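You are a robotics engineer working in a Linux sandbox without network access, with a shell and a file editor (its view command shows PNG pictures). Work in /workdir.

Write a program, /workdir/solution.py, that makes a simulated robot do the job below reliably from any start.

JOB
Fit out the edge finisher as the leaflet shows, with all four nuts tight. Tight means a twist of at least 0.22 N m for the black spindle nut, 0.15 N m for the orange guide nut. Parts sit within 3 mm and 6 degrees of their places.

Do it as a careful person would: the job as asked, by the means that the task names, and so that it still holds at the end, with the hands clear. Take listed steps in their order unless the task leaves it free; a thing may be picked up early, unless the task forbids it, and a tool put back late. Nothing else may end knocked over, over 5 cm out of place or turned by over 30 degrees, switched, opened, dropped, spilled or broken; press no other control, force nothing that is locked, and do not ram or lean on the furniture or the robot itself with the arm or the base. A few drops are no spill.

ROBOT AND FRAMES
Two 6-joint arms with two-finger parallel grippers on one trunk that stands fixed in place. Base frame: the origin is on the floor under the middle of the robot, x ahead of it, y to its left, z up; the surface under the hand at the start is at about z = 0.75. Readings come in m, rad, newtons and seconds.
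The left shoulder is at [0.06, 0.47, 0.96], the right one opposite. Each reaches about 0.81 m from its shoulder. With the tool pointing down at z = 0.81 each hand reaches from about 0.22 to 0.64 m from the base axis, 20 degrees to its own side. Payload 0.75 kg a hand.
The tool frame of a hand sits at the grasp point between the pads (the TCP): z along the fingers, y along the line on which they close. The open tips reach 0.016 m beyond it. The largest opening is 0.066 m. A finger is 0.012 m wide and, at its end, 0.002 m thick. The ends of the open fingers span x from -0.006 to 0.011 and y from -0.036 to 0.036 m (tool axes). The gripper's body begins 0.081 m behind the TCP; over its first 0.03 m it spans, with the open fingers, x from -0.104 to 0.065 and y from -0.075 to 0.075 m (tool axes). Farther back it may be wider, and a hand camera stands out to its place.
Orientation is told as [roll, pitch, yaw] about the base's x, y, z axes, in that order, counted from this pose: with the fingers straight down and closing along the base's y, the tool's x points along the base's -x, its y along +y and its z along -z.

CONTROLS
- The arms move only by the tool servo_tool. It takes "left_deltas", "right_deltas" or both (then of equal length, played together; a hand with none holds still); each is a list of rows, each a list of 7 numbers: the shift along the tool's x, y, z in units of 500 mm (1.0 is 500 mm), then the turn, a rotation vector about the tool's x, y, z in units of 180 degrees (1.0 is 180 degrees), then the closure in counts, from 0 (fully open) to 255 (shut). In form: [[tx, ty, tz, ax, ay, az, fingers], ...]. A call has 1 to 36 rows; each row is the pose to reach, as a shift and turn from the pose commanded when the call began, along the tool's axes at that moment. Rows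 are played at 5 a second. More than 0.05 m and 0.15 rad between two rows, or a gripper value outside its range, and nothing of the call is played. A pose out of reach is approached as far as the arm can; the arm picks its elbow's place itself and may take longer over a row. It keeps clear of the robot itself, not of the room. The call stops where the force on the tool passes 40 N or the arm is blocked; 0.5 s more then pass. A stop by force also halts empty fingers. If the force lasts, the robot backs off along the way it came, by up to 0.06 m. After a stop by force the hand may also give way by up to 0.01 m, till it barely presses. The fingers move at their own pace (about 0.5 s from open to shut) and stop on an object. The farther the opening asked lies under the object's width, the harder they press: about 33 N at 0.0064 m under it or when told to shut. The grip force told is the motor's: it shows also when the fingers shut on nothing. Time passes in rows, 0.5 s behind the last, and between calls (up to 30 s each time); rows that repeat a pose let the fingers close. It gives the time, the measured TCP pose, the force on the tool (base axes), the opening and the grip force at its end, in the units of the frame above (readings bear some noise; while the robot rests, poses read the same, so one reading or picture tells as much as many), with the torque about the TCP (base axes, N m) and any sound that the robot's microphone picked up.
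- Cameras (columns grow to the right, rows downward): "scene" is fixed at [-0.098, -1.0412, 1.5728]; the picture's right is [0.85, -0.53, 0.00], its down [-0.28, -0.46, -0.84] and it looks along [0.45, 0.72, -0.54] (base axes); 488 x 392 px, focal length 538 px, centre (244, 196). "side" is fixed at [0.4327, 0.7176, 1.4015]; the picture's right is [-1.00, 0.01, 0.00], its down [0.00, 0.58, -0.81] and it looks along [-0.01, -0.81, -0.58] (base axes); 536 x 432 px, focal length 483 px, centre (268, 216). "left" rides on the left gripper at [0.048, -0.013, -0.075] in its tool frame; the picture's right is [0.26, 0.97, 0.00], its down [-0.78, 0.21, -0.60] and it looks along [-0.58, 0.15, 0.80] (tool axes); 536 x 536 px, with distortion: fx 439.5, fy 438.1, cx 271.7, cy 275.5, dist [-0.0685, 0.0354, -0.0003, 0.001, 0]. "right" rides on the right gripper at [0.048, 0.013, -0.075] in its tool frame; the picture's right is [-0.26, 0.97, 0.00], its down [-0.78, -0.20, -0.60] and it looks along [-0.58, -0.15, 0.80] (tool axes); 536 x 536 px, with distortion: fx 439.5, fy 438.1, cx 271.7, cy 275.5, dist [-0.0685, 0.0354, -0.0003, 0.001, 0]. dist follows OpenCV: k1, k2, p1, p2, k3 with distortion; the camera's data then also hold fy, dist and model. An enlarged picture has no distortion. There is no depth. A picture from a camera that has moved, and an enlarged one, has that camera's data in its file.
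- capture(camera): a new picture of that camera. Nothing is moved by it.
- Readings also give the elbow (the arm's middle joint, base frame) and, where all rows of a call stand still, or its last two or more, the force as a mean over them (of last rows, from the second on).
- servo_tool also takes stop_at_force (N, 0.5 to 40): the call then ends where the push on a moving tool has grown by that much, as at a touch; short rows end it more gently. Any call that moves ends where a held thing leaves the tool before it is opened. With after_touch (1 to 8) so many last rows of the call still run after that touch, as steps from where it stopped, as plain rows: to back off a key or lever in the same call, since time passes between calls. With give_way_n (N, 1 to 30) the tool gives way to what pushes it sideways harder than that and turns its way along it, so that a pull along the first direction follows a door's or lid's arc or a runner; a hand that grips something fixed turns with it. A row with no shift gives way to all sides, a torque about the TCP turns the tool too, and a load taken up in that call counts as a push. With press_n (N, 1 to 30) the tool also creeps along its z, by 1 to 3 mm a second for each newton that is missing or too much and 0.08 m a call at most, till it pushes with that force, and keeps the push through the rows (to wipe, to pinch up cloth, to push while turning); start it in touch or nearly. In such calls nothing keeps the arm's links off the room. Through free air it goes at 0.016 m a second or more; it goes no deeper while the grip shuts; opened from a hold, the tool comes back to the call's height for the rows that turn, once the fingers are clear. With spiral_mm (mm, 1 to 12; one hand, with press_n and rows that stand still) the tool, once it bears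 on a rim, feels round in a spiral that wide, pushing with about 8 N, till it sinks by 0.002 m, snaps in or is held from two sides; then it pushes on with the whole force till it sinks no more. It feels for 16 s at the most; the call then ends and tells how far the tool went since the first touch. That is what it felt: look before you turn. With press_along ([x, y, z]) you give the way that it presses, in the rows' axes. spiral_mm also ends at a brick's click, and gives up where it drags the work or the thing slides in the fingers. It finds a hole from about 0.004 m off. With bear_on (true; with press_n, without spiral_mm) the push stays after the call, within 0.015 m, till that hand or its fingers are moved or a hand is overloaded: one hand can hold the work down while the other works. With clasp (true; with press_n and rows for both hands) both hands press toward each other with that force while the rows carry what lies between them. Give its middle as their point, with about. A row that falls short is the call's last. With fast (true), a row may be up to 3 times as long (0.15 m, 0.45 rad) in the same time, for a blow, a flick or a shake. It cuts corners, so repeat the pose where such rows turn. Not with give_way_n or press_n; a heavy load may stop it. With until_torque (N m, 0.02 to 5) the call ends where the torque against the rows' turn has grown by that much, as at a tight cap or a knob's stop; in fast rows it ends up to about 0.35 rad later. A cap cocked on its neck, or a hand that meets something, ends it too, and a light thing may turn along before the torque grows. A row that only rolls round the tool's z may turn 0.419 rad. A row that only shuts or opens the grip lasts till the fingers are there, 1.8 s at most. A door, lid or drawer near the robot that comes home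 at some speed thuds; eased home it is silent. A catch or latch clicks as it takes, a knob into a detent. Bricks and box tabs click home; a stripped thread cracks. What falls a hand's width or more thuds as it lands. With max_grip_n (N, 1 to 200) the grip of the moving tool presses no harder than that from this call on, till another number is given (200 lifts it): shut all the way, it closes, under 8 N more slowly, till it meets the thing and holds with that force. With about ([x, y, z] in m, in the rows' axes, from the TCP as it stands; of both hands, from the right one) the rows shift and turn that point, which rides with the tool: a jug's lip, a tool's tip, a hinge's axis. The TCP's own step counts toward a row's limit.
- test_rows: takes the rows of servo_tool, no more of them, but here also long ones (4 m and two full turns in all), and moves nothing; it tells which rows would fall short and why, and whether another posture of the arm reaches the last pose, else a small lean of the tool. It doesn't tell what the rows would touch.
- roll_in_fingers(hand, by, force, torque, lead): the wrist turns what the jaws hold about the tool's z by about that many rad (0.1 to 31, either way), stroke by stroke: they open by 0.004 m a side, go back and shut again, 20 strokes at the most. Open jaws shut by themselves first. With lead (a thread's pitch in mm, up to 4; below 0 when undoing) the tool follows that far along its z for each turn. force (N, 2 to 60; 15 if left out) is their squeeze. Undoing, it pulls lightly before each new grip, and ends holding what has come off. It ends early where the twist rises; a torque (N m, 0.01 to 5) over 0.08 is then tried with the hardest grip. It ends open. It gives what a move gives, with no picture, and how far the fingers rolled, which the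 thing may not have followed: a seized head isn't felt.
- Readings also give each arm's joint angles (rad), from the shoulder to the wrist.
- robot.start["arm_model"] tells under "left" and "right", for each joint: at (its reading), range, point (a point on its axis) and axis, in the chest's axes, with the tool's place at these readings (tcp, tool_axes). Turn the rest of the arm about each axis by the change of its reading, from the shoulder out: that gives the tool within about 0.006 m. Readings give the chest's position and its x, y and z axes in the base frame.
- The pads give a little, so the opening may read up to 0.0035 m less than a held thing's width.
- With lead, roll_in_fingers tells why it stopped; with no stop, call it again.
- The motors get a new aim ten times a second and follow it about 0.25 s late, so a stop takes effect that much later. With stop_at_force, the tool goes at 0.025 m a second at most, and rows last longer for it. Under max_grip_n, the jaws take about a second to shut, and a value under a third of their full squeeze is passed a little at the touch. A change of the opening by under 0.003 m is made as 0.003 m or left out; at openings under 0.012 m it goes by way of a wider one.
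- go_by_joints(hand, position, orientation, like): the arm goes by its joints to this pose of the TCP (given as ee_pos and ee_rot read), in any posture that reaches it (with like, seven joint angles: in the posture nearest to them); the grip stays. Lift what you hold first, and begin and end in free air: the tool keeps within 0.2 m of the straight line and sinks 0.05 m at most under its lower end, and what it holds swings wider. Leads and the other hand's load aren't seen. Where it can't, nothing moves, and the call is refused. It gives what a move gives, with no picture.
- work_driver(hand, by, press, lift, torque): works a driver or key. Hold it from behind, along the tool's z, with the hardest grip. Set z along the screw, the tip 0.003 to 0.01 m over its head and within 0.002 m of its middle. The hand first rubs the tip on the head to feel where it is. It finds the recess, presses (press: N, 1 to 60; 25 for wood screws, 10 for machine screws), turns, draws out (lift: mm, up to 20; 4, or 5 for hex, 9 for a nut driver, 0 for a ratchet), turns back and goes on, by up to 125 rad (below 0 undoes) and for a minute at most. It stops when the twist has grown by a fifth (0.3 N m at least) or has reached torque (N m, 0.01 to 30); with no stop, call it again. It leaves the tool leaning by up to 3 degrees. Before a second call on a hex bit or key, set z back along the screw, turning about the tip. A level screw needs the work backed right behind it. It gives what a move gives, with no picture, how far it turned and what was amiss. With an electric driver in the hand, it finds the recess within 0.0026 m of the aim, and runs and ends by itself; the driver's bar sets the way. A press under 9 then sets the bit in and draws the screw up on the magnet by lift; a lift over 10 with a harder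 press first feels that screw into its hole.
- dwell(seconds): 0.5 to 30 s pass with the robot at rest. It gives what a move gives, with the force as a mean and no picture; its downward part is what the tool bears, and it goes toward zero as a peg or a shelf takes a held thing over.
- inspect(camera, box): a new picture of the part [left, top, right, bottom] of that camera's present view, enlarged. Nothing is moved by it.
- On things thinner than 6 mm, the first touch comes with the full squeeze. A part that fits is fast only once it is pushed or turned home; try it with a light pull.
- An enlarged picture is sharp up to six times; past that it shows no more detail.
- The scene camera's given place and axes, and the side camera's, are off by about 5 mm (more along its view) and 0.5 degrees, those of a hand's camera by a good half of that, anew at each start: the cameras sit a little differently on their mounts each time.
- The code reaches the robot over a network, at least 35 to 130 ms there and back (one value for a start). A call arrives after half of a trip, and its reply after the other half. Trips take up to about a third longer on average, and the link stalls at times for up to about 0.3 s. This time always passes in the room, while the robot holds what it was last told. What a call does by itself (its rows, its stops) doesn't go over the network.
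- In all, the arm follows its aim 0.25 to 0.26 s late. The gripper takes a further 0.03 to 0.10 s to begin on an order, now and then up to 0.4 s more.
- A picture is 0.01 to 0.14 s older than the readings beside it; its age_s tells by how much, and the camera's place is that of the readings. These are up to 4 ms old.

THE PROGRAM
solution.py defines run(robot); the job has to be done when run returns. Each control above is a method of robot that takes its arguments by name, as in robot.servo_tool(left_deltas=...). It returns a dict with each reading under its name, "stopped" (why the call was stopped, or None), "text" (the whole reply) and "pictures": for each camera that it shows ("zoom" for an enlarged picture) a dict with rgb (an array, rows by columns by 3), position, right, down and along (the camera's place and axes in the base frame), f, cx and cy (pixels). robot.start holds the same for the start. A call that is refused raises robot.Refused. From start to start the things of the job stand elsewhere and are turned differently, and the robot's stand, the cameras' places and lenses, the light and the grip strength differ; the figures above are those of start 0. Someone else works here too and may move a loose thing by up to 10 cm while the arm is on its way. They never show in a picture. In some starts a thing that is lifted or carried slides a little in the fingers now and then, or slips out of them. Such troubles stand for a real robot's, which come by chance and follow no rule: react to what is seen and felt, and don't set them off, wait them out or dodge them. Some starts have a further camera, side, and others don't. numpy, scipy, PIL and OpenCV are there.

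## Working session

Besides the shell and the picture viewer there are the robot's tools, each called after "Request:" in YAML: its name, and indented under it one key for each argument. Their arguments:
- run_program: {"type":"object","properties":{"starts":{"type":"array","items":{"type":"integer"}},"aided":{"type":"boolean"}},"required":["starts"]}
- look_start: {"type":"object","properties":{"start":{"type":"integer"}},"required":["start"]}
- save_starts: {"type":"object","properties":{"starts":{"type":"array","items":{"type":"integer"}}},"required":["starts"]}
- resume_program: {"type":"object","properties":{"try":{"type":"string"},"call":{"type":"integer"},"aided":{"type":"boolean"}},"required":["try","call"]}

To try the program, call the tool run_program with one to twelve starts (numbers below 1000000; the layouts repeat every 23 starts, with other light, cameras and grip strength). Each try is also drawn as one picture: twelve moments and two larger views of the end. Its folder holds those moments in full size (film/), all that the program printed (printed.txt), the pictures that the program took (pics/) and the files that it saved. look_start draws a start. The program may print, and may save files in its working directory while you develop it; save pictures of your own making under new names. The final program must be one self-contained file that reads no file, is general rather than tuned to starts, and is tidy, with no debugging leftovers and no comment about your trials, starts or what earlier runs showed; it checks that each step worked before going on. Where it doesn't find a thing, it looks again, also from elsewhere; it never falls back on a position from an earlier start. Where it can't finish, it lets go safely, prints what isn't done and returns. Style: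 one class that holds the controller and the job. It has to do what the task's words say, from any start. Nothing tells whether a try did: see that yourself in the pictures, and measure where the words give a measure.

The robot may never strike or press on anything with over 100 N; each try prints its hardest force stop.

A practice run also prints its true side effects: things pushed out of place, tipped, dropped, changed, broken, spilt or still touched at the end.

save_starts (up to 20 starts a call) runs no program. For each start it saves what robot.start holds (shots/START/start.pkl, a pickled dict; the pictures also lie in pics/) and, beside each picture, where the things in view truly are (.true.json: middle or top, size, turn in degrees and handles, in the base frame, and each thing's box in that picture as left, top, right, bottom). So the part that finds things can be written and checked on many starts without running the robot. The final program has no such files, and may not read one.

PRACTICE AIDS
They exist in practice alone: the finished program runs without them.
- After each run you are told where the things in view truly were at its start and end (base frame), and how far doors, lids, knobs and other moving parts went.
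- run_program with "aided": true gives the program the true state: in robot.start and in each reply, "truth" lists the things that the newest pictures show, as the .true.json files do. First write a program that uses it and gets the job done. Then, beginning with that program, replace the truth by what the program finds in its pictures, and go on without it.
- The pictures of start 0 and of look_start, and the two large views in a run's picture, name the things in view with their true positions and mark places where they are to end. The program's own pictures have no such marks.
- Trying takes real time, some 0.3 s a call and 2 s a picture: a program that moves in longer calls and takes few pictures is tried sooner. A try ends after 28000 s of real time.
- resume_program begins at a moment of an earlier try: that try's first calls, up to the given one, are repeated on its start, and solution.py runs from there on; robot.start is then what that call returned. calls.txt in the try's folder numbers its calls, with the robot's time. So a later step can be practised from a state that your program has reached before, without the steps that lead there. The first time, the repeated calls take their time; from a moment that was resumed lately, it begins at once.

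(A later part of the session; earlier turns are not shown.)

Request:
run_program:
  starts: [0,1,2,3,5,6,7,9,10,11]
  aided: true

```text
start 0: the program ran to its end; ended at 2036 s after 1154 calls; force stops 0; side effects: none; picture: runs/044_start0/film.png
truly, at the start (base frame, m): steel collar middle [0.509, 0.185, 0.754], turned -93.0 degrees; sanding drum middle [0.276, 0.052, 0.771], turned 106.0 degrees; steel collar middle [0.579, -0.049, 0.756], turned 102.0 degrees; steel collar middle [0.371, -0.328, 0.754], turned -95.0 degrees; grooved burnisher middle [0.589, -0.168, 0.766], turned -120.0 degrees; brass spacer middle [0.285, -0.271, 0.756], turned 144.0 degrees; felt buff middle [0.444, -0.327, 0.759], turned -75.0 degrees; steel collar middle [0.526, -0.358, 0.754], turned -43.0 degrees; strap guide middle [0.269, -0.113, 0.756], turned -102.0 degrees; beeswax stick middle [0.569, -0.259, 0.777], turned -6.0 degrees; little gum jar middle [0.566, 0.211, 0.77], turned 136.0 degrees; black spindle nut middle [0.492, 0.259, 0.758], turned 11.0 degrees; orange guide nut middle [0.283, 0.206, 0.758], turned -2.0 degrees; black spindle nut middle [0.34, -0.211, 0.758], turned -92.0 degrees; orange guide nut middle [0.583, -0.39, 0.758], turned -62.0 degrees; care tray middle [0.396, 0.4, 0.764], turned -90.0 degrees
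truly, at the end (base frame, m): steel collar middle [0.457, -0.039, 0.857], turned -80.0 degrees; sanding drum middle [0.457, -0.04, 0.832], turned 86.0 degrees; steel collar middle [0.457, -0.14, 0.877], turned 115.0 degrees; steel collar middle [0.457, -0.14, 0.806], turned -34.0 degrees; grooved burnisher middle [0.457, -0.14, 0.827], turned -79.0 degrees; brass spacer middle [0.456, -0.14, 0.849], turned 144.0 degrees; felt buff middle [0.457, -0.14, 0.864], turned -58.0 degrees; steel collar middle [0.457, -0.04, 0.806], turned -3.0 degrees; strap guide middle [0.385, -0.091, 0.808], turned -90.0 degrees; beeswax stick middle [0.505, -0.197, 0.829], turned 0.0 degrees; little gum jar middle [0.503, 0.014, 0.822], turned 117.0 degrees; black spindle nut middle [0.457, -0.14, 0.89], turned 169.0 degrees; orange guide nut middle [0.385, 0.005, 0.822], turned -33.0 degrees; black spindle nut middle [0.457, -0.04, 0.87], turned -101.0 degrees; orange guide nut middle [0.385, -0.185, 0.822], turned -51.0 degrees; scrap tray middle [0.395, -0.533, 0.763], turned -90.0 degrees

start 1: the program ran to its end; ended at 423 s after 276 calls; force stops 0; side effects: fin collar2 is still touched; picture: runs/044_start1/film.png
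truly, at the start (base frame, m): steel collar middle [0.339, -0.002, 0.754], turned -149.0 degrees; sanding drum middle [0.455, 0.131, 0.771], turned -166.0 degrees; steel collar middle [0.569, 0.1, 0.754], turned -122.0 degrees; steel collar middle [0.242, -0.1, 0.754], turned 177.0 degrees; grooved burnisher middle [0.522, -0.35, 0.766], turned -177.0 degrees; brass spacer middle [0.537, -0.293, 0.756], turned 63.0 degrees; felt buff middle [0.564, -0.196, 0.759], turned 145.0 degrees; steel collar middle [0.313, -0.364, 0.754], turned 7.0 degrees; strap guide middle [0.323, -0.19, 0.756], turned 96.0 degrees; beeswax stick middle [0.587, -0.124, 0.777], turned -175.0 degrees; little gum jar middle [0.564, 0.033, 0.77], turned -61.0 degrees; black spindle nut middle [0.231, 0.026, 0.758], turned -8.0 degrees; orange guide nut middle [0.401, 0.245, 0.758], turned -111.0 degrees; black spindle nut middle [0.237, -0.221, 0.758], turned 135.0 degrees; orange guide nut middle [0.425, -0.298, 0.758], turned 9.0 degrees; scrap tray middle [0.395, -0.533, 0.763], turned -90.0 degrees
truly, at the end (base frame, m): steel collar middle [0.339, -0.002, 0.754], turned -149.0 degrees; sanding drum middle [0.455, 0.131, 0.771], turned -166.0 degrees; steel collar middle [0.569, 0.1, 0.754], turned -122.0 degrees; steel collar middle [0.526, -0.14, 1.018], turned -156.0 degrees; grooved burnisher middle [0.522, -0.35, 0.766], turned -177.0 degrees; brass spacer middle [0.537, -0.293, 0.756], turned 63.0 degrees; felt buff middle [0.564, -0.196, 0.759], turned 145.0 degrees; steel collar middle [0.313, -0.364, 0.754], turned 7.0 degrees; strap guide middle [0.303, -0.17, 0.756], turned 103.0 degrees; beeswax stick middle [0.506, -0.197, 0.829], turned -90.0 degrees; little gum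 jar middle [0.503, 0.012, 0.822], turned -122.0 degrees; black spindle nut middle [0.231, 0.026, 0.758], turned -8.0 degrees; orange guide nut middle [0.401, 0.245, 0.758], turned -111.0 degrees; black spindle nut middle [0.237, -0.221, 0.758], turned 135.0 degrees; orange guide nut middle [0.425, -0.298, 0.758], turned 9.0 degrees; leaflet middle [0.742, -0.094, 0.883], turned -84.0 degrees

start 2: the program ran to its end; ended at 2821 s after 1585 calls; force stops 0; side effects: none; picture: runs/044_start2/film.png
truly, at the start (base frame, m): steel collar middle [0.445, 0.175, 0.754], turned -101.0 degrees; sanding drum middle [0.281, -0.046, 0.771], turned 179.0 degrees; steel collar middle [0.633, 0.206, 0.754], turned 88.0 degrees; steel collar middle [0.29, -0.277, 0.754], turned -57.0 degrees; grooved burnisher middle [0.361, -0.289, 0.766], turned -93.0 degrees; brass spacer middle [0.431, -0.242, 0.756], turned 135.0 degrees; felt buff middle [0.582, -0.222, 0.759], turned -11.0 degrees; steel collar middle [0.344, -0.365, 0.754], turned -161.0 degrees; strap guide middle [0.361, -0.036, 0.756], turned -100.0 degrees; beeswax stick middle [0.661, -0.324, 0.777], turned -84.0 degrees; little gum jar middle [0.359, 0.196, 0.77], turned 101.0 degrees; black spindle nut middle [0.585, 0.176, 0.758], turned -90.0 degrees; orange guide nut middle [0.27, 0.295, 0.758], turned 48.0 degrees; black spindle nut middle [0.607, -0.301, 0.758], turned -96.0 degrees; orange guide nut middle [0.64, -0.093, 0.758], turned 117.0 degrees; scrap tray middle [0.445, -0.483, 0.763], turned -90.0 degrees
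truly, at the end (base frame, m): steel collar middle [0.508, 0.01, 0.857], turned -157.0 degrees; sanding drum middle [0.507, 0.01, 0.832], turned -151.0 degrees; steel collar middle [0.506, 0.01, 0.806], turned 52.0 degrees; steel collar middle [0.507, -0.09, 0.877], turned -138.0 degrees; grooved burnisher middle [0.507, -0.09, 0.827], turned -143.0 degrees; brass spacer middle [0.507, -0.09, 0.849], turned 125.0 degrees; felt buff middle [0.508, -0.09, 0.864], turned -13.0 degrees; steel collar middle [0.507, -0.09, 0.806], turned 152.0 degrees; strap guide middle [0.434, -0.041, 0.808], turned -90.0 degrees; beeswax stick middle [0.556, -0.146, 0.829], turned -89.0 degrees; little gum jar middle [0.552, 0.063, 0.822], turned 51.0 degrees; black spindle nut middle [0.507, 0.01, 0.87], turned -154.0 degrees; orange guide nut middle [0.435, 0.055, 0.822], turned 7.0 degrees; black spindle nut middle [0.507, -0.09, 0.89], turned -145.0 degrees; orange guide nut middle [0.435, -0.135, 0.822], turned 44.0 degrees; scrap tray middle [0.445, -0.483, 0.763], turned -90.0 degrees

start 3: the program ran to its end; ended at 1973 s after 1106 calls; force stops 0; side effects: none; picture: runs/044_start3/film.png
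truly, at the start (base frame, m): steel collar middle [0.575, 0.232, 0.754], turned -45.0 degrees; sanding drum middle [0.337, 0.204, 0.771], turned -26.0 degrees; steel collar middle [0.406, 0.33, 0.754], turned -75.0 degrees; steel collar middle [0.32, 0.035, 0.754], turned -178.0 degrees; grooved burnisher middle [0.358, -0.047, 0.766], turned -60.0 degrees; brass spacer middle [0.234, -0.097, 0.756], turned 132.0 degrees; felt buff middle [0.444, -0.092, 0.759], turned 82.0 degrees; steel collar middle [0.518, -0.09, 0.754], turned 13.0 degrees; strap guide middle [0.227, 0.179, 0.756], turned 82.0 degrees; beeswax stick middle [0.563, 0.119, 0.777], turned -108.0 degrees; little gum jar middle [0.313, 0.357, 0.77], turned -151.0 degrees; black spindle nut middle [0.565, 0.402, 0.758], turned -9.0 degrees; orange guide nut middle [0.232, 0.343, 0.758], turned 13.0 degrees; black spindle nut middle [0.294, -0.169, 0.758], turned 35.0 degrees; orange guide nut middle [0.601, -0.166, 0.758], turned -163.0 degrees; scrap tray middle [0.395, -0.333, 0.763], turned -90.0 degrees
truly, at the end (base frame, m): steel collar middle [0.457, 0.16, 0.857], turned -125.0 degrees; sanding drum middle [0.457, 0.16, 0.832], turned -66.0 degrees; steel collar middle [0.457, 0.16, 0.806], turned -95.0 degrees; steel collar middle [0.457, 0.06, 0.806], turned 162.0 degrees; grooved burnisher middle [0.457, 0.06, 0.827], turned 0.0 degrees; brass spacer middle [0.457, 0.06, 0.849], turned 162.0 degrees; felt buff middle [0.457, 0.06, 0.864], turned 119.0 degrees; steel collar middle [0.457, 0.061, 0.877], turned 62.0 degrees; strap guide middle [0.385, 0.109, 0.808], turned 90.0 degrees; beeswax stick middle [0.505, 0.004, 0.829], turned -91.0 degrees; little gum jar middle [0.503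, 0.213, 0.822], turned -161.0 degrees; black spindle nut middle [0.457, 0.16, 0.87], turned -115.0 degrees; orange guide nut middle [0.385, 0.205, 0.822], turned -19.0 degrees; black spindle nut middle [0.457, 0.06, 0.89], turned 7.0 degrees; orange guide nut middle [0.385, 0.015, 0.822], turned -167.0 degrees; green casket middle [0.428, -0.52, 0.792], turned -90.0 degrees

start 5: the program ran to its end; ended at 2008 s after 1309 calls; force stops 9, the hardest at 48 N; side effects: fin knob1 is still touched; picture: runs/044_start5/film.png
truly, at the start (base frame, m): steel collar middle [0.545, 0.235, 0.754], turned 54.0 degrees; sanding drum middle [0.658, 0.333, 0.771], turned 125.0 degrees; steel collar middle [0.335, 0.401, 0.754], turned -41.0 degrees; steel collar middle [0.391, -0.242, 0.754], turned -94.0 degrees; grooved burnisher middle [0.372, -0.15, 0.766], turned -63.0 degrees; brass spacer middle [0.292, -0.221, 0.756], turned -33.0 degrees; felt buff middle [0.58, -0.224, 0.759], turned 133.0 degrees; steel collar middle [0.453, -0.09, 0.754], turned -160.0 degrees; strap guide middle [0.372, 0.069, 0.756], turned 77.0 degrees; beeswax stick middle [0.478, -0.168, 0.777], turned 23.0 degrees; little gum jar middle [0.375, 0.312, 0.77], turned 62.0 degrees; black spindle nut middle [0.412, 0.223, 0.758], turned -6.0 degrees; orange guide nut middle [0.52, 0.327, 0.758], turned -122.0 degrees; black spindle nut middle [0.579, -0.093, 0.758], turned -110.0 degrees; orange guide nut middle [0.333, -0.079, 0.758], turned 24.0 degrees
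truly, at the end (base frame, m): sanding drum middle [0.507, 0.109, 0.832], turned 95.0 degrees; steel collar middle [0.507, 0.11, 0.857], turned -11.0 degrees; steel collar middle [0.507, 0.009, 0.877], turned -146.0 degrees; grooved burnisher middle [0.507, 0.011, 0.827], turned -123.0 degrees; brass spacer middle [0.507, 0.011, 0.849], turned -104.0 degrees; felt buff middle [0.507, 0.01, 0.864], turned 168.0 degrees; steel collar middle [0.506, 0.01, 0.806], turned 160.0 degrees; strap guide middle [0.436, 0.059, 0.808], turned 90.0 degrees; beeswax stick middle [0.554, -0.046, 0.829], turned -90.0 degrees; little gum jar middle [0.553, 0.163, 0.822], turned 61.0 degrees; black spindle nut middle [0.507, 0.11, 0.87], turned -33.0 degrees; orange guide nut middle [0.435, 0.155, 0.828], turned 52.0 degrees; black spindle nut middle [0.507, 0.01, 0.89], turned 115.0 degrees; orange guide nut middle [0.446, 0.115, 0.877], turned 36.0 degrees; scrap tray middle [0.445, -0.383, 0.763], turned -90.0 degrees; green casket middle [0.478, -0.57, 0.792], turned -90.0 degrees

start 6: the program ran to its end; ended at 834 s after 574 calls; force stops 0; side effects: none; picture: runs/044_start6/film.png
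truly, at the start (base frame, m): steel collar middle [0.456, 0.259, 0.754], turned 172.0 degrees; sanding drum middle [0.371, 0.201, 0.771], turned -178.0 degrees; steel collar middle [0.471, 0.069, 0.754], turned 17.0 degrees; steel collar middle [0.319, -0.128, 0.754], turned 140.0 degrees; grooved burnisher middle [0.298, -0.203, 0.766], turned -176.0 degrees; brass spacer middle [0.577, -0.346, 0.756], turned 174.0 degrees; felt buff middle [0.42, -0.294, 0.759], turned 57.0 degrees; steel collar middle [0.317, -0.377, 0.754], turned 88.0 degrees; strap guide middle [0.301, 0.039, 0.756], turned 99.0 degrees; beeswax stick middle [0.508, -0.265, 0.777], turned -134.0 degrees; little gum jar middle [0.376, 0.093, 0.77], turned 76.0 degrees; black spindle nut middle [0.549, 0.072, 0.758], turned -11.0 degrees; orange guide nut middle [0.274, 0.204, 0.758], turned 151.0 degrees; black spindle nut middle [0.248, -0.347, 0.758], turned 74.0 degrees; orange guide nut middle [0.341, -0.292, 0.758], turned -140.0 degrees; leaflet middle [0.709, -0.044, 0.883], turned -95.0 degrees
truly, at the end (base frame, m): steel collar middle [0.456, 0.259, 0.754], turned 172.0 degrees; sanding drum middle [0.457, -0.04, 0.832], turned 112.0 degrees; steel collar middle [0.471, 0.069, 0.754], turned 17.0 degrees; steel collar middle [0.457, -0.041, 0.806], turned 171.0 degrees; grooved burnisher middle [0.457, -0.14, 0.827], turned 174.0 degrees; brass spacer middle [0.457, -0.14, 0.849], turned -156.0 degrees; felt buff middle [0.238, -0.001, 0.759], turned 98.0 degrees; steel collar middle [0.457, -0.141, 0.806], turned 148.0 degrees; strap guide middle [0.301, 0.039, 0.756], turned 99.0 degrees; beeswax stick middle [0.505, -0.196, 0.829], turned 180.0 degrees; little gum jar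 middle [0.502, 0.013, 0.822], turned 67.0 degrees; black spindle nut middle [0.549, 0.072, 0.758], turned -11.0 degrees; orange guide nut middle [0.274, 0.204, 0.758], turned 151.0 degrees; black spindle nut middle [0.248, -0.347, 0.758], turned 74.0 degrees; orange guide nut middle [0.341, -0.292, 0.758], turned -140.0 degrees; care tray middle [0.396, 0.4, 0.764], turned -90.0 degrees

start 7: the program ran to its end; ended at 2697 s after 1479 calls; force stops 0; side effects: none; picture: runs/044_start7/film.png
truly, at the start (base frame, m): steel collar middle [0.279, 0.129, 0.754], turned -57.0 degrees; sanding drum middle [0.433, 0.325, 0.771], turned 91.0 degrees; steel collar middle [0.251, 0.297, 0.754], turned -71.0 degrees; steel collar middle [0.245, -0.04, 0.754], turned 104.0 degrees; grooved burnisher middle [0.581, -0.095, 0.766], turned -16.0 degrees; brass spacer middle [0.248, -0.133, 0.756], turned -9.0 degrees; felt buff middle [0.441, -0.155, 0.759], turned -147.0 degrees; steel collar middle [0.363, -0.231, 0.754], turned -84.0 degrees; strap guide middle [0.329, -0.044, 0.756], turned -93.0 degrees; beeswax stick middle [0.53, -0.167, 0.777], turned 6.0 degrees; little gum jar middle [0.548, 0.057, 0.77], turned 164.0 degrees; black spindle nut middle [0.307, 0.401, 0.758], turned -28.0 degrees; orange guide nut middle [0.324, 0.342, 0.758], turned -139.0 degrees; black spindle nut middle [0.575, -0.027, 0.758], turned -86.0 degrees; orange guide nut middle [0.507, -0.233, 0.758], turned -148.0 degrees; care tray middle [0.396, 0.55, 0.764], turned -90.0 degrees
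truly, at the end (base frame, m): steel collar middle [0.457, 0.011, 0.806], turned -6.0 degrees; sanding drum middle [0.457, 0.11, 0.832], turned 71.0 degrees; steel collar middle [0.457, 0.11, 0.857], turned -72.0 degrees; steel collar middle [0.456, 0.11, 0.806], turned 133.0 degrees; grooved burnisher middle [0.457, 0.011, 0.827], turned 33.0 degrees; brass spacer middle [0.457, 0.011, 0.849], turned 21.0 degrees; felt buff middle [0.457, 0.01, 0.864], turned 14.0 degrees; steel collar middle [0.457, 0.009, 0.877], turned -134.0 degrees; strap guide middle [0.386, 0.06, 0.808], turned -90.0 degrees; beeswax stick middle [0.506, -0.046, 0.829], turned 90.0 degrees; little gum jar middle [0.502, 0.163, 0.822], turned 145.0 degrees; black spindle nut middle [0.457, 0.11, 0.87], turned -94.0 degrees; orange guide nut middle [0.385, 0.155, 0.822], turned 166.0 degrees; black spindle nut middle [0.457, 0.01, 0.89], turned -133.0 degrees; orange guide nut middle [0.385, -0.035, 0.822], turned 169.0 degrees; green casket middle [0.428, -0.57, 0.792], turned -90.0 degrees

start 9: the program ran to its end; ended at 2215 s after 1259 calls; force stops 0; side effects: none; picture: runs/044_start9/film.png
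truly, at the start (base frame, m): steel collar middle [0.293, 0.194, 0.754], turned -12.0 degrees; sanding drum middle [0.497, 0.19, 0.771], turned -60.0 degrees; steel collar middle [0.444, 0.108, 0.754], turned -104.0 degrees; steel collar middle [0.59, -0.252, 0.754], turned -128.0 degrees; grooved burnisher middle [0.504, -0.343, 0.766], turned 162.0 degrees; brass spacer middle [0.653, -0.09, 0.756], turned 160.0 degrees; felt buff middle [0.35, -0.298, 0.759], turned 159.0 degrees; steel collar middle [0.302, -0.055, 0.754], turned -139.0 degrees; strap guide middle [0.38, 0.015, 0.756], turned 90.0 degrees; beeswax stick middle [0.277, -0.22, 0.777], turned 13.0 degrees; little gum jar middle [0.611, 0.194, 0.77], turned -133.0 degrees; black spindle nut middle [0.478, 0.283, 0.758], turned 22.0 degrees; orange guide nut middle [0.38, 0.165, 0.758], turned -47.0 degrees; black spindle nut middle [0.388, -0.185, 0.758], turned 17.0 degrees; orange guide nut middle [0.711, -0.296, 0.758], turned 25.0 degrees; care tray middle [0.446, 0.45, 0.764], turned -90.0 degrees
truly, at the end (base frame, m): steel collar middle [0.507, -0.09, 0.877], turned -52.0 degrees; sanding drum middle [0.507, 0.01, 0.832], turned -39.0 degrees; steel collar middle [0.507, 0.01, 0.857], turned -65.0 degrees; steel collar middle [0.507, -0.09, 0.806], turned -98.0 degrees; grooved burnisher middle [0.506, -0.09, 0.827], turned -178.0 degrees; brass spacer middle [0.507, -0.091, 0.849], turned 175.0 degrees; felt buff middle [0.507, -0.09, 0.864], turned 171.0 degrees; steel collar middle [0.507, 0.01, 0.806], turned -138.0 degrees; strap guide middle [0.435, -0.04, 0.808], turned 90.0 degrees; beeswax stick middle [0.555, -0.146, 0.829], turned 0.0 degrees; little gum jar middle [0.552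, 0.063, 0.822], turned -143.0 degrees; black spindle nut middle [0.507, 0.01, 0.87], turned -115.0 degrees; orange guide nut middle [0.435, 0.055, 0.822], turned -91.0 degrees; black spindle nut middle [0.507, -0.09, 0.89], turned -58.0 degrees; orange guide nut middle [0.435, -0.135, 0.822], turned 65.0 degrees; scrap tray middle [0.445, -0.483, 0.763], turned -90.0 degrees

start 10: the program ran to its end; ended at 1566 s after 968 calls; force stops 0; side effects: none; picture: runs/044_start10/film.png
truly, at the start (base frame, m): steel collar middle [0.342, 0.283, 0.754], turned -97.0 degrees; sanding drum middle [0.374, -0.151, 0.771], turned 61.0 degrees; steel collar middle [0.581, 0.23, 0.754], turned -47.0 degrees; steel collar middle [0.611, -0.152, 0.754], turned -178.0 degrees; grooved burnisher middle [0.38, -0.312, 0.766], turned 134.0 degrees; brass spacer middle [0.392, -0.006, 0.756], turned -10.0 degrees; felt buff middle [0.568, -0.247, 0.759], turned -171.0 degrees; steel collar middle [0.383, -0.082, 0.754], turned -159.0 degrees; strap guide middle [0.33, 0.137, 0.756], turned 109.0 degrees; beeswax stick middle [0.283, -0.272, 0.777], turned 132.0 degrees; little gum jar middle [0.605, -0.043, 0.77], turned -113.0 degrees; black spindle nut middle [0.652, 0.266, 0.758], turned -77.0 degrees; orange guide nut middle [0.47, 0.157, 0.758], turned 160.0 degrees; black spindle nut middle [0.583, -0.327, 0.758], turned -28.0 degrees; orange guide nut middle [0.424, -0.213, 0.758], turned -172.0 degrees
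truly, at the end (base frame, m): steel collar middle [0.342, 0.283, 0.754], turned -97.0 degrees; sanding drum middle [0.507, 0.01, 0.832], turned 121.0 degrees; steel collar middle [0.507, 0.011, 0.806], turned -57.0 degrees; steel collar middle [0.633, -0.225, 0.754], turned -178.0 degrees; grooved burnisher middle [0.507, -0.09, 0.827], turned 145.0 degrees; brass spacer middle [0.507, -0.09, 0.849], turned 30.0 degrees; felt buff middle [0.457, -0.121, 0.824], turned -164.0 degrees; steel collar middle [0.507, -0.09, 0.806], turned -111.0 degrees; strap guide middle [0.33, 0.137, 0.756], turned 109.0 degrees; beeswax stick middle [0.556, -0.146, 0.829], turned 90.0 degrees; little gum jar middle [0.552, 0.064, 0.822], turned -34.0 degrees; black spindle nut middle [0.652, 0.266, 0.758], turned -77.0 degrees; orange guide nut middle [0.47, 0.157, 0.758], turned 160.0 degrees; black spindle nut middle [0.583, -0.327, 0.758], turned -28.0 degrees; orange guide nut middle [0.424, -0.213, 0.758], turned -172.0 degrees; scrap tray middle [0.445, -0.483, 0.763], turned -90.0 degrees

start 11: the program ran to its end; ended at 2374 s after 1331 calls; force stops 0; side effects: none; picture: runs/044_start11/film.png
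truly, at the start (base frame, m): steel collar middle [0.579, 0.302, 0.754], turned -127.0 degrees; sanding drum middle [0.37, 0.337, 0.771], turned -1.0 degrees; steel collar middle [0.563, 0.225, 0.754], turned -77.0 degrees; steel collar middle [0.384, -0.053, 0.754], turned -147.0 degrees; grooved burnisher middle [0.28, 0.004, 0.766], turned 97.0 degrees; brass spacer middle [0.493, -0.123, 0.756], turned -148.0 degrees; felt buff middle [0.357, -0.149, 0.759], turned -160.0 degrees; steel collar middle [0.249, -0.19, 0.754], turned 125.0 degrees; strap guide middle [0.244, 0.211, 0.756], turned 86.0 degrees; beeswax stick middle [0.456, -0.063, 0.777], turned -137.0 degrees; little gum jar middle [0.575, 0.385, 0.77], turned 12.0 degrees; black spindle nut middle [0.309, 0.078, 0.758], turned 62.0 degrees; orange guide nut middle [0.585, 0.165, 0.758], turned 30.0 degrees; black spindle nut middle [0.577, -0.051, 0.758], turned -108.0 degrees; orange guide nut middle [0.567, 0.065, 0.758], turned -71.0 degrees; scrap tray middle [0.395, -0.333, 0.763], turned -90.0 degrees
truly, at the end (base frame, m): steel collar middle [0.457, 0.16, 0.806], turned -128.0 degrees; sanding drum middle [0.457, 0.161, 0.832], turned -22.0 degrees; steel collar middle [0.457, 0.06, 0.806], turned 26.0 degrees; steel collar middle [0.457, 0.06, 0.877], turned -166.0 degrees; grooved burnisher middle [0.457, 0.06, 0.827], turned 117.0 degrees; brass spacer middle [0.457, 0.06, 0.849], turned -120.0 degrees; felt buff middle [0.457, 0.06, 0.864], turned -128.0 degrees; steel collar middle [0.457, 0.16, 0.857], turned 165.0 degrees; strap guide middle [0.385, 0.11, 0.808], turned 90.0 degrees; beeswax stick middle [0.505, 0.004, 0.829], turned -91.0 degrees; little gum jar middle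 [0.503, 0.214, 0.822], turned -29.0 degrees; black spindle nut middle [0.457, 0.16, 0.87], turned -12.0 degrees; orange guide nut middle [0.385, 0.205, 0.822], turned -14.0 degrees; black spindle nut middle [0.457, 0.06, 0.89], turned 149.0 degrees; orange guide nut middle [0.385, 0.015, 0.822], turned 137.0 degrees; green casket middle [0.428, -0.52, 0.792], turned -90.0 degrees
```

```bash
cd /workdir; for n in 0 1 2 3 5 6 7 9 10 11; do echo "== $n"; grep -E "Setback|Stopped|Trace|Error|!!|RELAY|RESCUE|missing \['|cleared|fitted out|follow errors" runs/044_start$n/o.txt | cut -c1-200 | head -24; done
```

```text
== 0
#97 RESCUE collar right at [134.  41.] cost 4.4 lean 0.55 head 1.21 cant 0.25 DRAG [ 30. -52.   0.]
Setback: the collar is no longer where it was.
#688 PLAN black nut long spindle left lean 0.00 z 5.0 from [ 47. 349.] yaw -0.52 w 52 c 0.0 to [-194.  132.  -52.] yaw -1.22 c 0.0 RELAY
The edge finisher is fitted out and its four nuts are tight.
follow errors mean [-0.04  0.15  0.19] sd [0.86 1.02 1.21] 465
== 1
#97 RESCUE guide left at [-122. -100.] cost 0.8 lean 0.35 head -1.12 cant 0.00 DRAG [-35.  20.   0.]
#141 RESCUE jar left at [120. 121.] cost 5.5 lean 0.49 head -0.63 cant -0.30 PINCH [ 2.   0.  30.3]
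Setback: the right arm did not get where it was sent (out of reach).
Setback: the right arm did not get where it was sent (out of reach).
Setback: the right arm did not get where it was sent (out of reach).
Setback: the right arm did not get where it was sent (out of reach).
Setback: the right arm did not get where it was sent (out of reach).
Setback: the right arm did not get where it was sent (out of reach).
Stopped: the collar could not be fitted to the short spindle.
The hands could not be cleared: the right arm did not get where it was sent (out of reach).
follow errors mean [10.91 -7.03  8.6 ] sd [44.46 32.01 33.08] 112
== 2
#93 RESCUE orange nut right at [144. -54.] cost 5.5 lean 0.55 head 0.80 cant 0.44 DRAG [  -0. -180.    0.]
Setback: the felt does not sit at its place on the long spindle.
#504 STOCK missing ['felt'] weakest [('orange nut', 2.45), ('orange nut', 2.6), ('black nut', 2.63)]
#534 STOCK missing ['felt'] weakest [('orange nut', 2.44), ('orange nut', 2.62), ('black nut', 2.63)]
#564 STOCK missing ['felt'] weakest [('orange nut', 2.46), ('guide', 2.59), ('black nut', 2.6)]
Setback: the felt does not sit at its place on the long spindle.
#599 STOCK missing ['felt'] weakest [('orange nut', 2.46), ('orange nut', 2.61), ('black nut', 2.63)]
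#629 STOCK missing ['felt'] weakest [('orange nut', 2.41), ('orange nut', 2.62), ('black nut', 2.63)]
#659 STOCK missing ['felt'] weakest [('orange nut', 2.47), ('guide', 2.6), ('black nut', 2.61)]
Setback: the felt does not sit at its place on the long spindle.
#694 STOCK missing ['felt'] weakest [('orange nut', 2.45), ('orange nut', 2.62), ('black nut', 2.63)]
#724 STOCK missing ['felt'] weakest [('orange nut', 2.43), ('orange nut', 2.62), ('black nut', 2.63)]
#754 STOCK missing ['felt'] weakest [('orange nut', 2.44), ('black nut', 2.61), ('black nut', 2.62)]
#1234    !! stopped in row 4 (right hand): the held thing left the tool; the commanded pose is now the measured one None
Setback: the right arm did not get where it was sent (stopped in row 4 (right hand): the held thing left the tool; the commanded pose is now the measured one).
#1411    !! force left [17.9, -20.4, -0.3]
The edge finisher is fitted out and its four nuts are tight.
follow errors mean [ 0.1  -0.3   0.09] sd [1.07 1.25 1.62] 694
== 3
#338 PLAN felt long spindle right lean 0.00 z 6.0 from [  -0. -202.] yaw 0.70 w 72 c 0.0 to [-185. -171.  -52.] yaw 1.05 c 0.0 RELAY
#451 PLAN collar long spindle right lean 0.10 z 2.8 from [  74. -201.] yaw 0.70 w 50 c 0.4 to [-195. -111.  -52.] yaw 1.22 c 0.1 RELAY
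#646 PLAN black nut long spindle right lean 0.00 z 5.0 from [-151. -279.] yaw 0.87 w 52 c 0.0 to [-195. -111.  -52.] yaw 1.22 c 0.0 RELAY
#764    !! force left [20.1, -18.3, -1.8]
#781    !! force left [20.0, -20.0, -0.3]
#782    !! force left [20.3, -19.3, 1.2]
#785    !! force left [21.2, -21.0, 0.3]
#786    !! force left [19.6, -19.8, -0.9]
#789    !! force left [20.8, -19.3, 0.1]
#791    !! force left [22.1, -20.3, -0.1]
The edge finisher is fitted out and its four nuts are tight.
follow errors mean [ 0.38 -0.24  0.19] sd [1.07 1.19 1.09] 456
== 5
#93 RESCUE guide left at [-123.    9.] cost 0.8 lean 0.35 head -1.10 cant 0.00 DRAG [-35. -20.   0.]
Setback: the felt does not sit at its place on the long spindle.
#690    !! force left [23.2, -18.4, -0.4]
Setback: the orange nut does not show on its thread.
#1079    !! force left [10.5, -7.9, 23.7]
#1080    !! force left [9.7, -6.5, 25.9]
#1081    !! force left [11.6, -9.1, 25.3]
#1082    !! force left [12.0, -9.1, 26.7]
#1084    !! force left [11.5, -5.4, 31.1]
#1085    !! force left [6.9, -3.6, 38.5]
#1086    !! stopped in row 2 (left hand): the force on the tool passed its limit at 44 N (the readings are from after the stop); the commanded pose is now the measured one None
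#1103    !! force left [2.7, 1.3, 28.3]
#1104    !! force left [1.8, 1.3, 31.8]
#1105    !! force left [3.5, 2.1, 35.3]
#1106    !! force left [4.2, 2.5, 38.3]
#1107    !! stopped in row 2 (left hand): the force on the tool passed its limit at 42 N (the readings are from after the stop); the commanded pose is now the measured one None
#1114    !! force left [3.5, -0.6, 28.9]
#1115    !! force left [5.3, -0.8, 31.9]
#1116    !! force left [4.8, 1.5, 37.7]
#1117    !! stopped in row 2 (left hand): the force on the tool passed its limit at 46 N (the readings are from after the stop); the commanded pose is now the measured one None
#1126    !! force left [-10.0, 8.1, 24.6]
#1139    !! force left [8.9, -9.8, 23.6]
#1140    !! force left [9.0, -7.8, 29.7]
#1141    !! force left [9.1, -8.4, 33.4]
== 6
Setback: it does not show how the felt sits in the fingers.
Setback: it does not show how the felt sits in the fingers.
Setback: the fingers do not get down round the felt.
Setback: the right arm did not get where it was sent (out of reach).
Setback: the fingers do not get down round the felt.
Setback: the right arm did not get where it was sent (out of reach).
Stopped: the felt could not be fitted to the long spindle.
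The hands could not be cleared: the right arm did not get where it was sent (out of reach).
follow errors mean [0.38 2.95 1.63] sd [ 3.47 34.93 11.3 ] 227
== 7
#93 RESCUE guide left at [-116. -104.] cost 0.7 lean 0.50 head -1.23 cant 0.00 DRAG [-35. -20.   0.]
#138 RESCUE burnisher right at [ 136. -155.] cost 1.3 lean 0.33 head 0.87 cant 0.00 PINCH [ 2.1  0.  14.1]
#164 RESCUE black nut right at [129. -87.] cost 3.5 lean 0.60 head 1.19 cant 0.27 DRAG [  31. -116.    0.]
#212 RESCUE jar left at [103.  -2.] cost 6.9 lean 0.31 head -0.86 cant -0.20 PINCH [10.   0.  31.5]
Setback: the felt does not sit at its place on the long spindle.
Setback: the felt does not sit at its place on the long spindle.
Setback: the felt does not sit at its place on the long spindle.
The edge finisher is fitted out and its four nuts are tight.
follow errors mean [-0.3   0.06  0.12] sd [1.11 1.08 1.61] 598
== 9
#93 RESCUE spacer right at [157. -51.] cost 10.6 lean 0.60 head 0.80 cant 0.48 DRAG [  31. -116.    0.]
#142 RESCUE guide left at [-115.   55.] cost 0.8 lean 0.40 head -1.07 cant 0.00 DRAG [-40.   0.   0.]
#545 PLAN collar long spindle left lean 0.00 z 2.5 from [-202.  235.] yaw -0.87 w 50 c 0.0 to [-196.  122.  -52.] yaw -1.05 c 0.0 RELAY
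The edge finisher is fitted out and its four nuts are tight.
follow errors mean [ 0.11 -0.16  0.05] sd [1.   1.13 1.66] 528
== 10
#93 RESCUE collar right at [ 116. -112.] cost 3.2 lean 0.70 head 1.49 cant 0.00 DRAG [ 21. -77.   0.]
#142 RESCUE jar right at [110.  -1.] cost 10.7 lean 0.54 head 0.68 cant 0.20 PINCH [11.1  0.  32.4]
Setback: the jar is no longer where it was.
Setback: the felt does not sit at its place on the long spindle.
Setback: the felt does not sit at its place on the long spindle.
#617 STOCK missing ['felt'] weakest [('black nut', 2.51), ('orange nut', 2.51), ('orange nut', 2.59)]
#647 STOCK missing ['felt'] weakest [('orange nut', 2.46), ('black nut', 2.51), ('orange nut', 2.6)]
#677 STOCK missing ['felt'] weakest [('orange nut', 2.45), ('black nut', 2.5), ('black nut', 2.61)]
Setback: the felt does not sit at its place on the long spindle.
#712 STOCK missing ['felt'] weakest [('black nut', 2.51), ('orange nut', 2.53), ('orange nut', 2.58)]
#742 STOCK missing ['felt'] weakest [('orange nut', 2.46), ('black nut', 2.5), ('orange nut', 2.61)]
#772 STOCK missing ['felt'] weakest [('orange nut', 2.42), ('black nut', 2.49), ('orange nut', 2.59)]
Setback: the felt does not sit at its place on the long spindle.
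#807 STOCK missing ['felt'] weakest [('black nut', 2.5), ('orange nut', 2.54), ('orange nut', 2.59)]
#837 STOCK missing ['felt'] weakest [('orange nut', 2.46), ('black nut', 2.5), ('orange nut', 2.6)]
#867 STOCK missing ['felt'] weakest [('orange nut', 2.46), ('black nut', 2.49), ('orange nut', 2.61)]
Setback: the felt does not sit at its place on the long spindle.
#902 STOCK missing ['felt'] weakest [('orange nut', 2.51), ('black nut', 2.52), ('orange nut', 2.59)]
#932 STOCK missing ['felt'] weakest [('orange nut', 2.46), ('black nut', 2.52), ('orange nut', 2.62)]
#962 STOCK missing ['felt'] weakest [('orange nut', 2.45), ('black nut', 2.52), ('orange nut', 2.62)]
Setback: the felt does not sit at its place on the long spindle.
Stopped: the felt could not be fitted to the long spindle.
follow errors mean [ 0.04 -0.15  0.18] sd [1.23 1.62 1.96] 425
== 11
#93 RESCUE orange nut left at [122. -45.] cost 2.7 lean 0.50 head -1.38 cant -0.23 DRAG [16. 58.  0.]
#358 PLAN spacer long spindle right lean 0.00 z 3.5 from [  48. -233.] yaw 0.70 w 40 c 0.0 to [-138. -133.  -52.] yaw 1.05 c 0.0 RELAY
#432 PLAN felt long spindle right lean 0.00 z 6.0 from [ -87. -260.] yaw 0.87 w 72 c 0.0 to [-188. -113.  -52.] yaw 1.22 c 0.0 RELAY
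Setback: the felt does not sit at its place on the long spindle.
#571 PLAN collar short spindle right lean 0.00 z 2.5 from [-195. -300.] yaw 1.05 w 50 c 0.0 to [-198. -113.  -52.] yaw 1.22 c 0.0 RELAY
#633 PLAN collar long spindle right lean 0.00 z 2.5 from [ -61. -164.] yaw 1.57 w 47 c 0.1 to [-148. -143.  -52.] yaw 1.05 c 0.0 RELAY
#946    !! force left [20.5, -19.3, 0.1]
#948    !! force left [20.1, -21.5, 0.4]
#950    !! force left [20.4, -22.0, 0.5]
#951    !! force left [18.3, -20.2, 0.2]
The edge finisher is fitted out and its four nuts are tight.
follow errors mean [ 0.17 -0.3   0.25] sd [1.   1.45 1.33] 565
```

```bash
cd /workdir; for n in 2 7 10 6; do echo "== $n"; awk '/PLAN felt/{f=1} /SAVED mid8/{f=0} f' runs/044_start$n/o.txt | grep -v "STOCK\|follow off move" | cut -c1-190 | head -34; done
```

```text
== 2
#428 PLAN felt long spindle right lean 0.20 z 6.7 from [  87. -182.] yaw 0.87 w 72 c 0.6 to [ 12. -50.  53.] yaw 0.70 c 0.5 
#433    locate d [ 0.5 -0.5 -0.4] [-0.1 -0.1  0. ] share 0.78 at [  87.4 -182.2  -52.4] tilt [-0.2  0. ] w 65.8 ([0.582, -0.222, 0.759], -11.0, 0)
#445    check_hold d [ 3.5  0.3 -3.2] [ 0.5 -1.4  0.1] share 0.50 at [  89.5 -179.2  -30.2] tilt [-0.4 -1.4] w 50.1 ([0.582, -0.221, 0.784], -11.0, 0)
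#449    check_hold d [ 0.4 -0.2 -0.4] [-0.4 -0.8  0.1] share 0.50 at [ 12.  -50.3 101.5] tilt [-0.8 -0.1] w 50.1 ([0.504, -0.092, 0.916], -21.0, 2)
#450    sight [0. 0. 0.] [0. 0. 0.]
#463    sink left -0.9 in 5 F [6.0, 4.0, 8.0] [ 12.8 -49.7  86.1]
#468    sink left 0.3 in 4 F [1.0, 0.0, 6.0] [ 14.2 -49.9  54.3]
#468    let go at [ 14.2 -49.9  54.3] tilt [-1.8 -0.6] F [1.0, 0.0, 6.0]
#473    gauge d [ 3.2 -2.2  0.8] [ 0.1 -0.   0. ] share 0.12 at [ 16.1 -49.6  53.8] tilt [ 0.1 -0.1] w 66.1 ([0.504, -0.094, 0.9], -20.0, 34)
Setback: the felt does not sit at its place on the long spindle.
#568    gauge d [ 1.1 -1.7 -0.3] [0.1 0.6 0. ] share 0.12 at [ 14.1 -50.6  52.7] tilt [0.5 0.3] w 66.1 ([0.504, -0.093, 0.899], -21.0, 32)
Setback: the felt does not sit at its place on the long spindle.
#663    gauge d [ 1.3 -1.9  0.6] [ 0.   0.3 -0. ] share 0.12 at [ 14.4 -50.6  53.6] tilt [0.3 0.2] w 66.1 ([0.504, -0.093, 0.899], -21.0, 32)
Setback: the felt does not sit at its place on the long spindle.
#758    gauge d [ 0.2 -0.7  0.1] [-0.   0.   0.1] share 0.66 at [ 12.7 -50.4  53.1] tilt [0. 0.] w 66.1 ([0.508, -0.09, 0.864], -12.0, 0)
== 7
#510 PLAN felt long spindle right lean 0.30 z 7.0 from [  -4. -215.] yaw 0.17 w 72 c 1.3 to [ 12. -50.  53.] yaw 0.87 c 1.6 
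#516    locate d [0.4 0.6 0.3] [ 0.  -0.  -0.1] share 0.82 at [  -3.5 -214.8  -51.7] tilt [-0. -0.] w 65.8 ([0.441, -0.155, 0.759], -147.0, 0)
#527    check_hold d [ 3.9 -1.6 -2.4] [ 1.2 -1.8 -0.1] share 0.53 at [   0.8 -216.6  -32. ] tilt [-1.7 -1.2] w 49.6 ([0.442, -0.157, 0.782], -148.0, 0)
#534    check_hold d [ 1.6 -0.1 -1.5] [-1.  -1.  -0.2] share 0.51 at [ 13.2 -49.  100.6] tilt [-1.5  0. ] w 49.6 ([0.453, 0.008, 0.916], -107.0, 2)
#535    sight [0. 0. 0.] [0. 0. 0.]
#546    sink left 0.5 in 6 F [7.0, 7.0, 8.0] [ 12.4 -49.7  87.5]
#547    follow off slide_down [ 1.6  1.5 18.5] q2 0.73
#555    sink left -2.9 in 8 F [0.0, 1.0, 4.0] [ 13.6 -50.   51.1]
#555    let go at [ 13.6 -50.   51.1] tilt [-0.6 -0.5] F [0.0, 1.0, 4.0]
#560    gauge d [-1.9  1.3 -2. ] [-0.2 -0.  -0.1] share 0.16 at [ 10.  -50.6  51. ] tilt [-0.2  0.1] w 66.0 ([0.425, -0.03, 0.811], 25.0, 180)
Setback: the felt does not sit at its place on the long spindle.
#591 PLAN felt long spindle right lean 0.30 z 7.0 from [-19. -90.] yaw 0.87 w 70 c 1.1 to [ 12. -50.  53.] yaw 0.87 c 1.6 
#595    locate d [-0.3  0.5  0.4] [ 0.1 -0.1 -0.1] share 0.80 at [-19.9 -90.    0.4] tilt [ 0.  -0.1] w 66.0 ([0.425, -0.03, 0.811], 25.0, 180)
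#600    check_hold d [ 2.4  0.7 -1.3] [ 0.9 -1.3 -0.1] share 0.57 at [-20.  -87.5  22.5] tilt [ 0.  -1.2] w 50.5 ([0.423, -0.03, 0.835], 25.0, 180)
#606    check_hold d [ 1.  -0.2 -0.9] [-0.4 -0.1 -0.1] share 0.50 at [ 13.5 -48.7 101.1] tilt [-0.   0.5] w 49.4 ([0.455, 0.009, 0.915], 25.0, 178)
#607    sight [0. 0. 0.] [0. 0. 0.]
#620    sink left 4.3 in 7 F [7.0, 9.0, 7.0] [ 12.6 -48.7  91.3]
#627    check_hold d [ 2.1 -0.4 -1.5] [-0.1 -2.5 -0.1] share 0.53 at [ 14.7 -48.9 101.2] tilt [-1.5 -1.7] w 49.4 ([0.455, 0.007, 0.916], 25.0, 179)
#628    sight [0. 0. 0.] [0. 0. 0.]
#634    sink left -0.5 in 3 F [6.0, 9.0, 9.0] [ 11.8 -50.9  86.5]
#637    sink left 0.6 in 2 F [0.0, -0.0, 6.0] [ 12.4 -51.1  54.6]
#637    let go at [ 12.4 -51.1  54.6] tilt [0.5 0.3] F [0.0, -0.0, 6.0]
#642    gauge d [-2.6  1.7 -1.1] [ 0.1 -0.2 -0.1] share 0.15 at [  9.3 -50.9  51.9] tilt [-0.  -0.2] w 65.8 ([0.425, -0.029, 0.811], -97.0, 0)
Setback: the felt does not sit at its place on the long spindle.
#673 PLAN felt long spindle right lean 0.30 z 7.0 from [-20. -89.] yaw 0.87 w 72 c 1.1 to [ 12. -50.  53.] yaw 0.87 c 1.6 
#677    locate d [0.2 0.  0.2] [ 0.1 -0.1 -0.2] share 0.80 at [-20.  -88.6   0.2] tilt [-0.  -0.1] w 65.8 ([0.425, -0.029, 0.811], -97.0, 0)
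#683    check_hold d [ 2.8 -0.2 -2.1] [ 0.9 -1.4 -0.1] share 0.56 at [-18.6 -87.5  19.6] tilt [ 0.  -1.4] w 49.4 ([0.424, -0.029, 0.832], -97.0, 0)
#688    check_hold d [ 2.1 -0.2 -1.2] [-0.7 -0.7 -0.1] share 0.55 at [ 13.6 -48.8 102.6] tilt [-0.8  0.2] w 49.4 ([0.455, 0.008, 0.917], -96.0, 2)
#689    sight [0. 0. 0.] [0. 0. 0.]
#698    sink left -0.3 in 6 F [8.0, 10.0, 7.0] [ 12.6 -50.   86.7]
#701    sink left -1.5 in 2 F [-6.0, -8.0, 0.0] [ 11.4 -52.6  52.5]
#701    let go at [ 11.4 -52.6  52.5] tilt [-0.6  0.5] F [-6.0, -8.0, 0.0]
#706    gauge d [-0.9  1.1 -3. ] [-0.  -0.3 -0.2] share 0.17 at [ 10.8 -49.9  50. ] tilt [-0.2 -0.2] w 65.9 ([0.426, -0.037, 0.811], 1.0, 180)
Setback: the felt does not sit at its place on the long spindle.
== 10
#484 PLAN felt long spindle right lean 0.20 z 6.7 from [  72. -207.] yaw 0.35 w 70 c 0.5 to [ 12. -50.  53.] yaw 0.70 c 0.5 
#489    locate d [ 0.  -0.7 -0.1] [ 0.1  0.  -0. ] share 0.74 at [  72.3 -207.6  -52.1] tilt [ 0.  -0.1] w 65.5 ([0.568, -0.247, 0.759], -171.0, 0)
#496    check_hold d [ 2.3 -0.9 -2.4] [ 0.3 -1.5 -0.1] share 0.47 at [  74.8 -207.8  -30.5] tilt [-1.1 -0.7] w 49.3 ([0.568, -0.248, 0.783], -171.0, 0)
#503    check_hold d [ 1.1 -0.1 -0.9] [-0.4 -0.3 -0. ] share 0.49 at [ 13.2 -49.1 101.6] tilt [-0.3  0.5] w 49.3 ([0.505, -0.09, 0.916], -151.0, 2)
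#504    sight [0. 0. 0.] [0. 0. 0.]
#512    sink left 0.6 in 5 F [6.0, 6.0, 9.0] [ 12.3 -49.8  87.6]
#513    follow off slide_down [0.9 0.3 6.7] q2 0.93
#517    sink left -5.0 in 4 F [4.0, 3.0, 3.0] [ 11.9 -50.8  49. ]
#517    let go at [ 11.9 -50.8  49. ] tilt [0.2 0.9] F [4.0, 3.0, 3.0]
#522    gauge d [-0.4 -0.5  1.3] [-0.1 -0.  -0.1] share 0.12 at [ 12.2 -50.6  54.3] tilt [-0.1  0. ] w 65.9 ([0.473, -0.129, 0.811], 49.0, 180)
Setback: the felt does not sit at its place on the long spindle.
#553 PLAN felt long spindle right lean 0.20 z 6.7 from [-23. -89.] yaw 0.70 w 72 c 0.5 to [ 12. -50.  53.] yaw 0.70 c 0.5 
#557    locate d [ 0.3 -0.9 -0. ] [ 0.  -0.1 -0.1] share 0.72 at [-21.7 -89.4  -0. ] tilt [-0. -0.] w 65.9 ([0.473, -0.129, 0.811], 49.0, 180)
#564    check_hold d [ 3.2  0.2 -3.2] [ 1.4 -2.2 -0.1] share 0.54 at [-19.3 -86.2  22.6] tilt [-0.6 -2.5] w 49.3 ([0.473, -0.128, 0.837], 50.0, 180)
#569    check_hold d [ 0.5 -0.3 -0.7] [-1.3  0.3 -0.1] share 0.47 at [ 12.9 -50.1 102.4] tilt [-0.5  0.8] w 49.3 ([0.504, -0.091, 0.917], 50.0, 177)
#570    sight [0. 0. 0.] [0. 0. 0.]
#580    sink left 0.7 in 5 F [7.0, 6.0, 8.0] [ 12.1 -50.8  87.7]
#581    sink left 0.6 in 0 F [2.0, 2.0, 3.0] [ 10.9 -49.9  54.6]
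#581    let go at [ 10.9 -49.9  54.6] tilt [-0.2  1.6] F [2.0, 2.0, 3.0]
#586    gauge d [-0.4 -0.1  1.3] [-0.1 -0.3 -0. ] share 0.13 at [ 11.9 -50.3  54.3] tilt [-0.3 -0.1] w 65.9 ([0.457, -0.121, 0.824], -164.0, 32)
Setback: the felt does not sit at its place on the long spindle.
#681    gauge d [ 2.1 -1.4 -2. ] [ 0.1 -0.1 -0. ] share 0.12 at [ 14.7 -49.8  51. ] tilt [-0.  -0.1] w 65.9 ([0.457, -0.121, 0.824], -164.0, 32)
Setback: the felt does not sit at its place on the long spindle.
#776    gauge d [-0.7  0.5  0.1] [ 0.2 -0.  -0.1] share 0.12 at [ 11.3 -50.1  53.1] tilt [ 0.1 -0.2] w 65.9 ([0.457, -0.121, 0.824], -164.0, 32)
Setback: the felt does not sit at its place on the long spindle.
#871    gauge d [-0.4  0.1  1.4] [ 0.2  0.2 -0. ] share 0.12 at [ 11.8 -50.2  54.4] tilt [ 0.3 -0. ] w 65.9 ([0.457, -0.121, 0.824], -164.0, 32)
Setback: the felt does not sit at its place on the long spindle.
#966    gauge d [ 2.2 -1.4 -2.9] [ 0.3 -0.  -0. ] share 0.12 at [ 14.8 -49.6  50.1] tilt [ 0.2 -0.3] w 65.9 ([0.457, -0.121, 0.824], -164.0, 32)
Setback: the felt does not sit at its place on the long spindle.
Stopped: the felt could not be fitted to the long spindle.
Not done: the felt on the long spindle.
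Not done: the collar on the short spindle.
Not done: the collar on the long spindle.
Not done: the black nut on the short spindle.
== 6
#349 PLAN felt long spindle right lean 0.00 z 6.0 from [ -25. -204.] yaw 0.52 w 72 c 0.0 to [ 12. -50.  53.] yaw 0.70 c 0.0 
#354    locate d [ 0.3 -0.2 -0.2] [-0. -0.  0.] share 0.75 at [ -25.1 -203.7  -52.2] tilt [-0.  0.] w 65.9 ([0.42, -0.294, 0.759], 57.0, 0)
#362    check_hold d [ 0.3 -0.4 -0.7] [ 2.7 -0.6 -0. ] share 0.43 at [ -24.7 -203.4  -29. ] tilt [ 1.  -2.6] w 50.2 ([0.421, -0.294, 0.782], 57.0, 0)
Setback: it does not show how the felt sits in the fingers.
#366    check_hold d [ 0.1 -0.5 -0.8] [ 2.4 -0.3 -0.1] share 0.44 at [-185.3  -28.2  -32.3] tilt [ 1.8 -1.4] w 50.2 ([0.26, -0.119, 0.778], 87.0, 0)
#372    sink left -0.1 in 5 F [-3.0, -5.0, 11.0] [-185.   -29.   -53.1]
#372    let go at [-185.   -29.   -53.1] tilt [0.2 0.2] F [-3.0, -5.0, 11.0]
#405 PLAN felt long spindle right lean 0.00 z 6.0 from [-186.  -31.] yaw 1.05 w 72 c 0.0 to [ 12. -50.  53.] yaw 0.70 c 0.0 
#409    locate d [ 1.8 -0.9  0.2] [-0.1 -0.1  0. ] share 0.70 at [-184.5  -30.   -51.8] tilt [-0.1 -0.1] w 65.9 ([0.26, -0.121, 0.759], 87.0, 0)
#415    check_hold d [ 2.6  0.2 -2.7] [-0.6 -2.7 -0. ] share 0.46 at [-184.9  -27.8  -31.2] tilt [-1.8 -1.9] w 50.2 ([0.258, -0.121, 0.783], 88.0, 0)
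#421    check_hold d [-1.4  0.7  2.5] [ 2.4  1.  -0.1] share 0.44 at [ 10.9 -50.3 104.4] tilt [ 2.3 -1.3] w 50.2 ([0.455, -0.141, 0.916], 68.0, 3)
Setback: it does not show how the felt sits in the fingers.
#425    check_hold d [ 0.1 -0.1 -0. ] [-0.2 -0.5 -0. ] share 0.48 at [-205.4   91.7  -31.3] tilt [-0.3 -0.4] w 50.2 ([0.238, -0.001, 0.782], 98.0, 3)
#430    sink left -0.2 in 4 F [2.0, 4.0, 1.0] [-204.7   91.8  -53.2]
#430    let go at [-204.7   91.8  -53.2] tilt [-0.2 -0.3] F [2.0, 4.0, 1.0]
#463 PLAN felt long spindle right lean 0.00 z 6.0 from [-207.   89.] yaw 1.22 w 72 c 0.0 to [ 12. -50.  53.] yaw 0.70 c 0.0 
#467    locate d [ 0.7 -0.9  0.5] [-0.1 -0.1  0.1] share 0.67 at [-206.4   89.8  -51.5] tilt [-0.1 -0.1] w 65.9 ([0.238, -0.001, 0.759], 98.0, 0)
#469    follow off settle [-1.5 -1.5 12.5] q2 1.36
#470    follow off settle [-1.4 -0.7 11.6] q2 1.36
#471    follow off settle [-0.7 -1.4  9.3] q2 1.36
#478    follow off settle [ 1.9  4.5 24.4] q2 1.31
#479    follow off settle [ 3.   7.6 26.8] q2 1.30
#480    follow off settle [ 2.5  7.7 26.8] q2 1.30
#501    settle [ -1.6  -5.5 -22.6] in 24
Setback: the fingers do not get down round the felt.
Setback: the right arm did not get where it was sent (out of reach).
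#533 PLAN felt long spindle right lean 0.00 z 6.0 from [-207.   89.] yaw 1.22 w 72 c 0.0 to [ 12. -50.  53.] yaw 0.70 c 0.0 
#537    locate d [ 1.3 -0.5  0.3] [-0.1 -0.2  0. ] share 0.66 at [-206.4   89.9  -51.7] tilt [-0.2 -0.2] w 65.9 ([0.238, -0.001, 0.759], 98.0, 0)
#539    follow off settle [-2.4 -4.2 10.1] q2 1.35
#540    follow off settle [-2.2 -3.9  9. ] q2 1.35
#541    follow off settle [-2.  -3.8  8.9] q2 1.35
#549    follow off settle [ 0.8  3.  24.9] q2 1.32
#550    follow off settle [ 0.9  3.2 24.9] q2 1.32
#551    follow off settle [ 0.6  2.6 24.8] q2 1.32
```

```bash
cd /workdir; python3 - <<'EOF'
import cv2,numpy as np,pickle
fs=[('044_start2',445),('044_start2',449),('044_start7',534),('044_start7',606),('044_start10',503),('044_start6',421)]
ims=[cv2.resize(cv2.imread(f'runs/{r}/o_{k:04d}.jpg'),(536,536)) for r,k in fs]
cv2.imwrite('v/a.png',np.vstack([np.hstack(ims[:3]),np.hstack(ims[3:])]))
EOF
```

```text
(no output)
```

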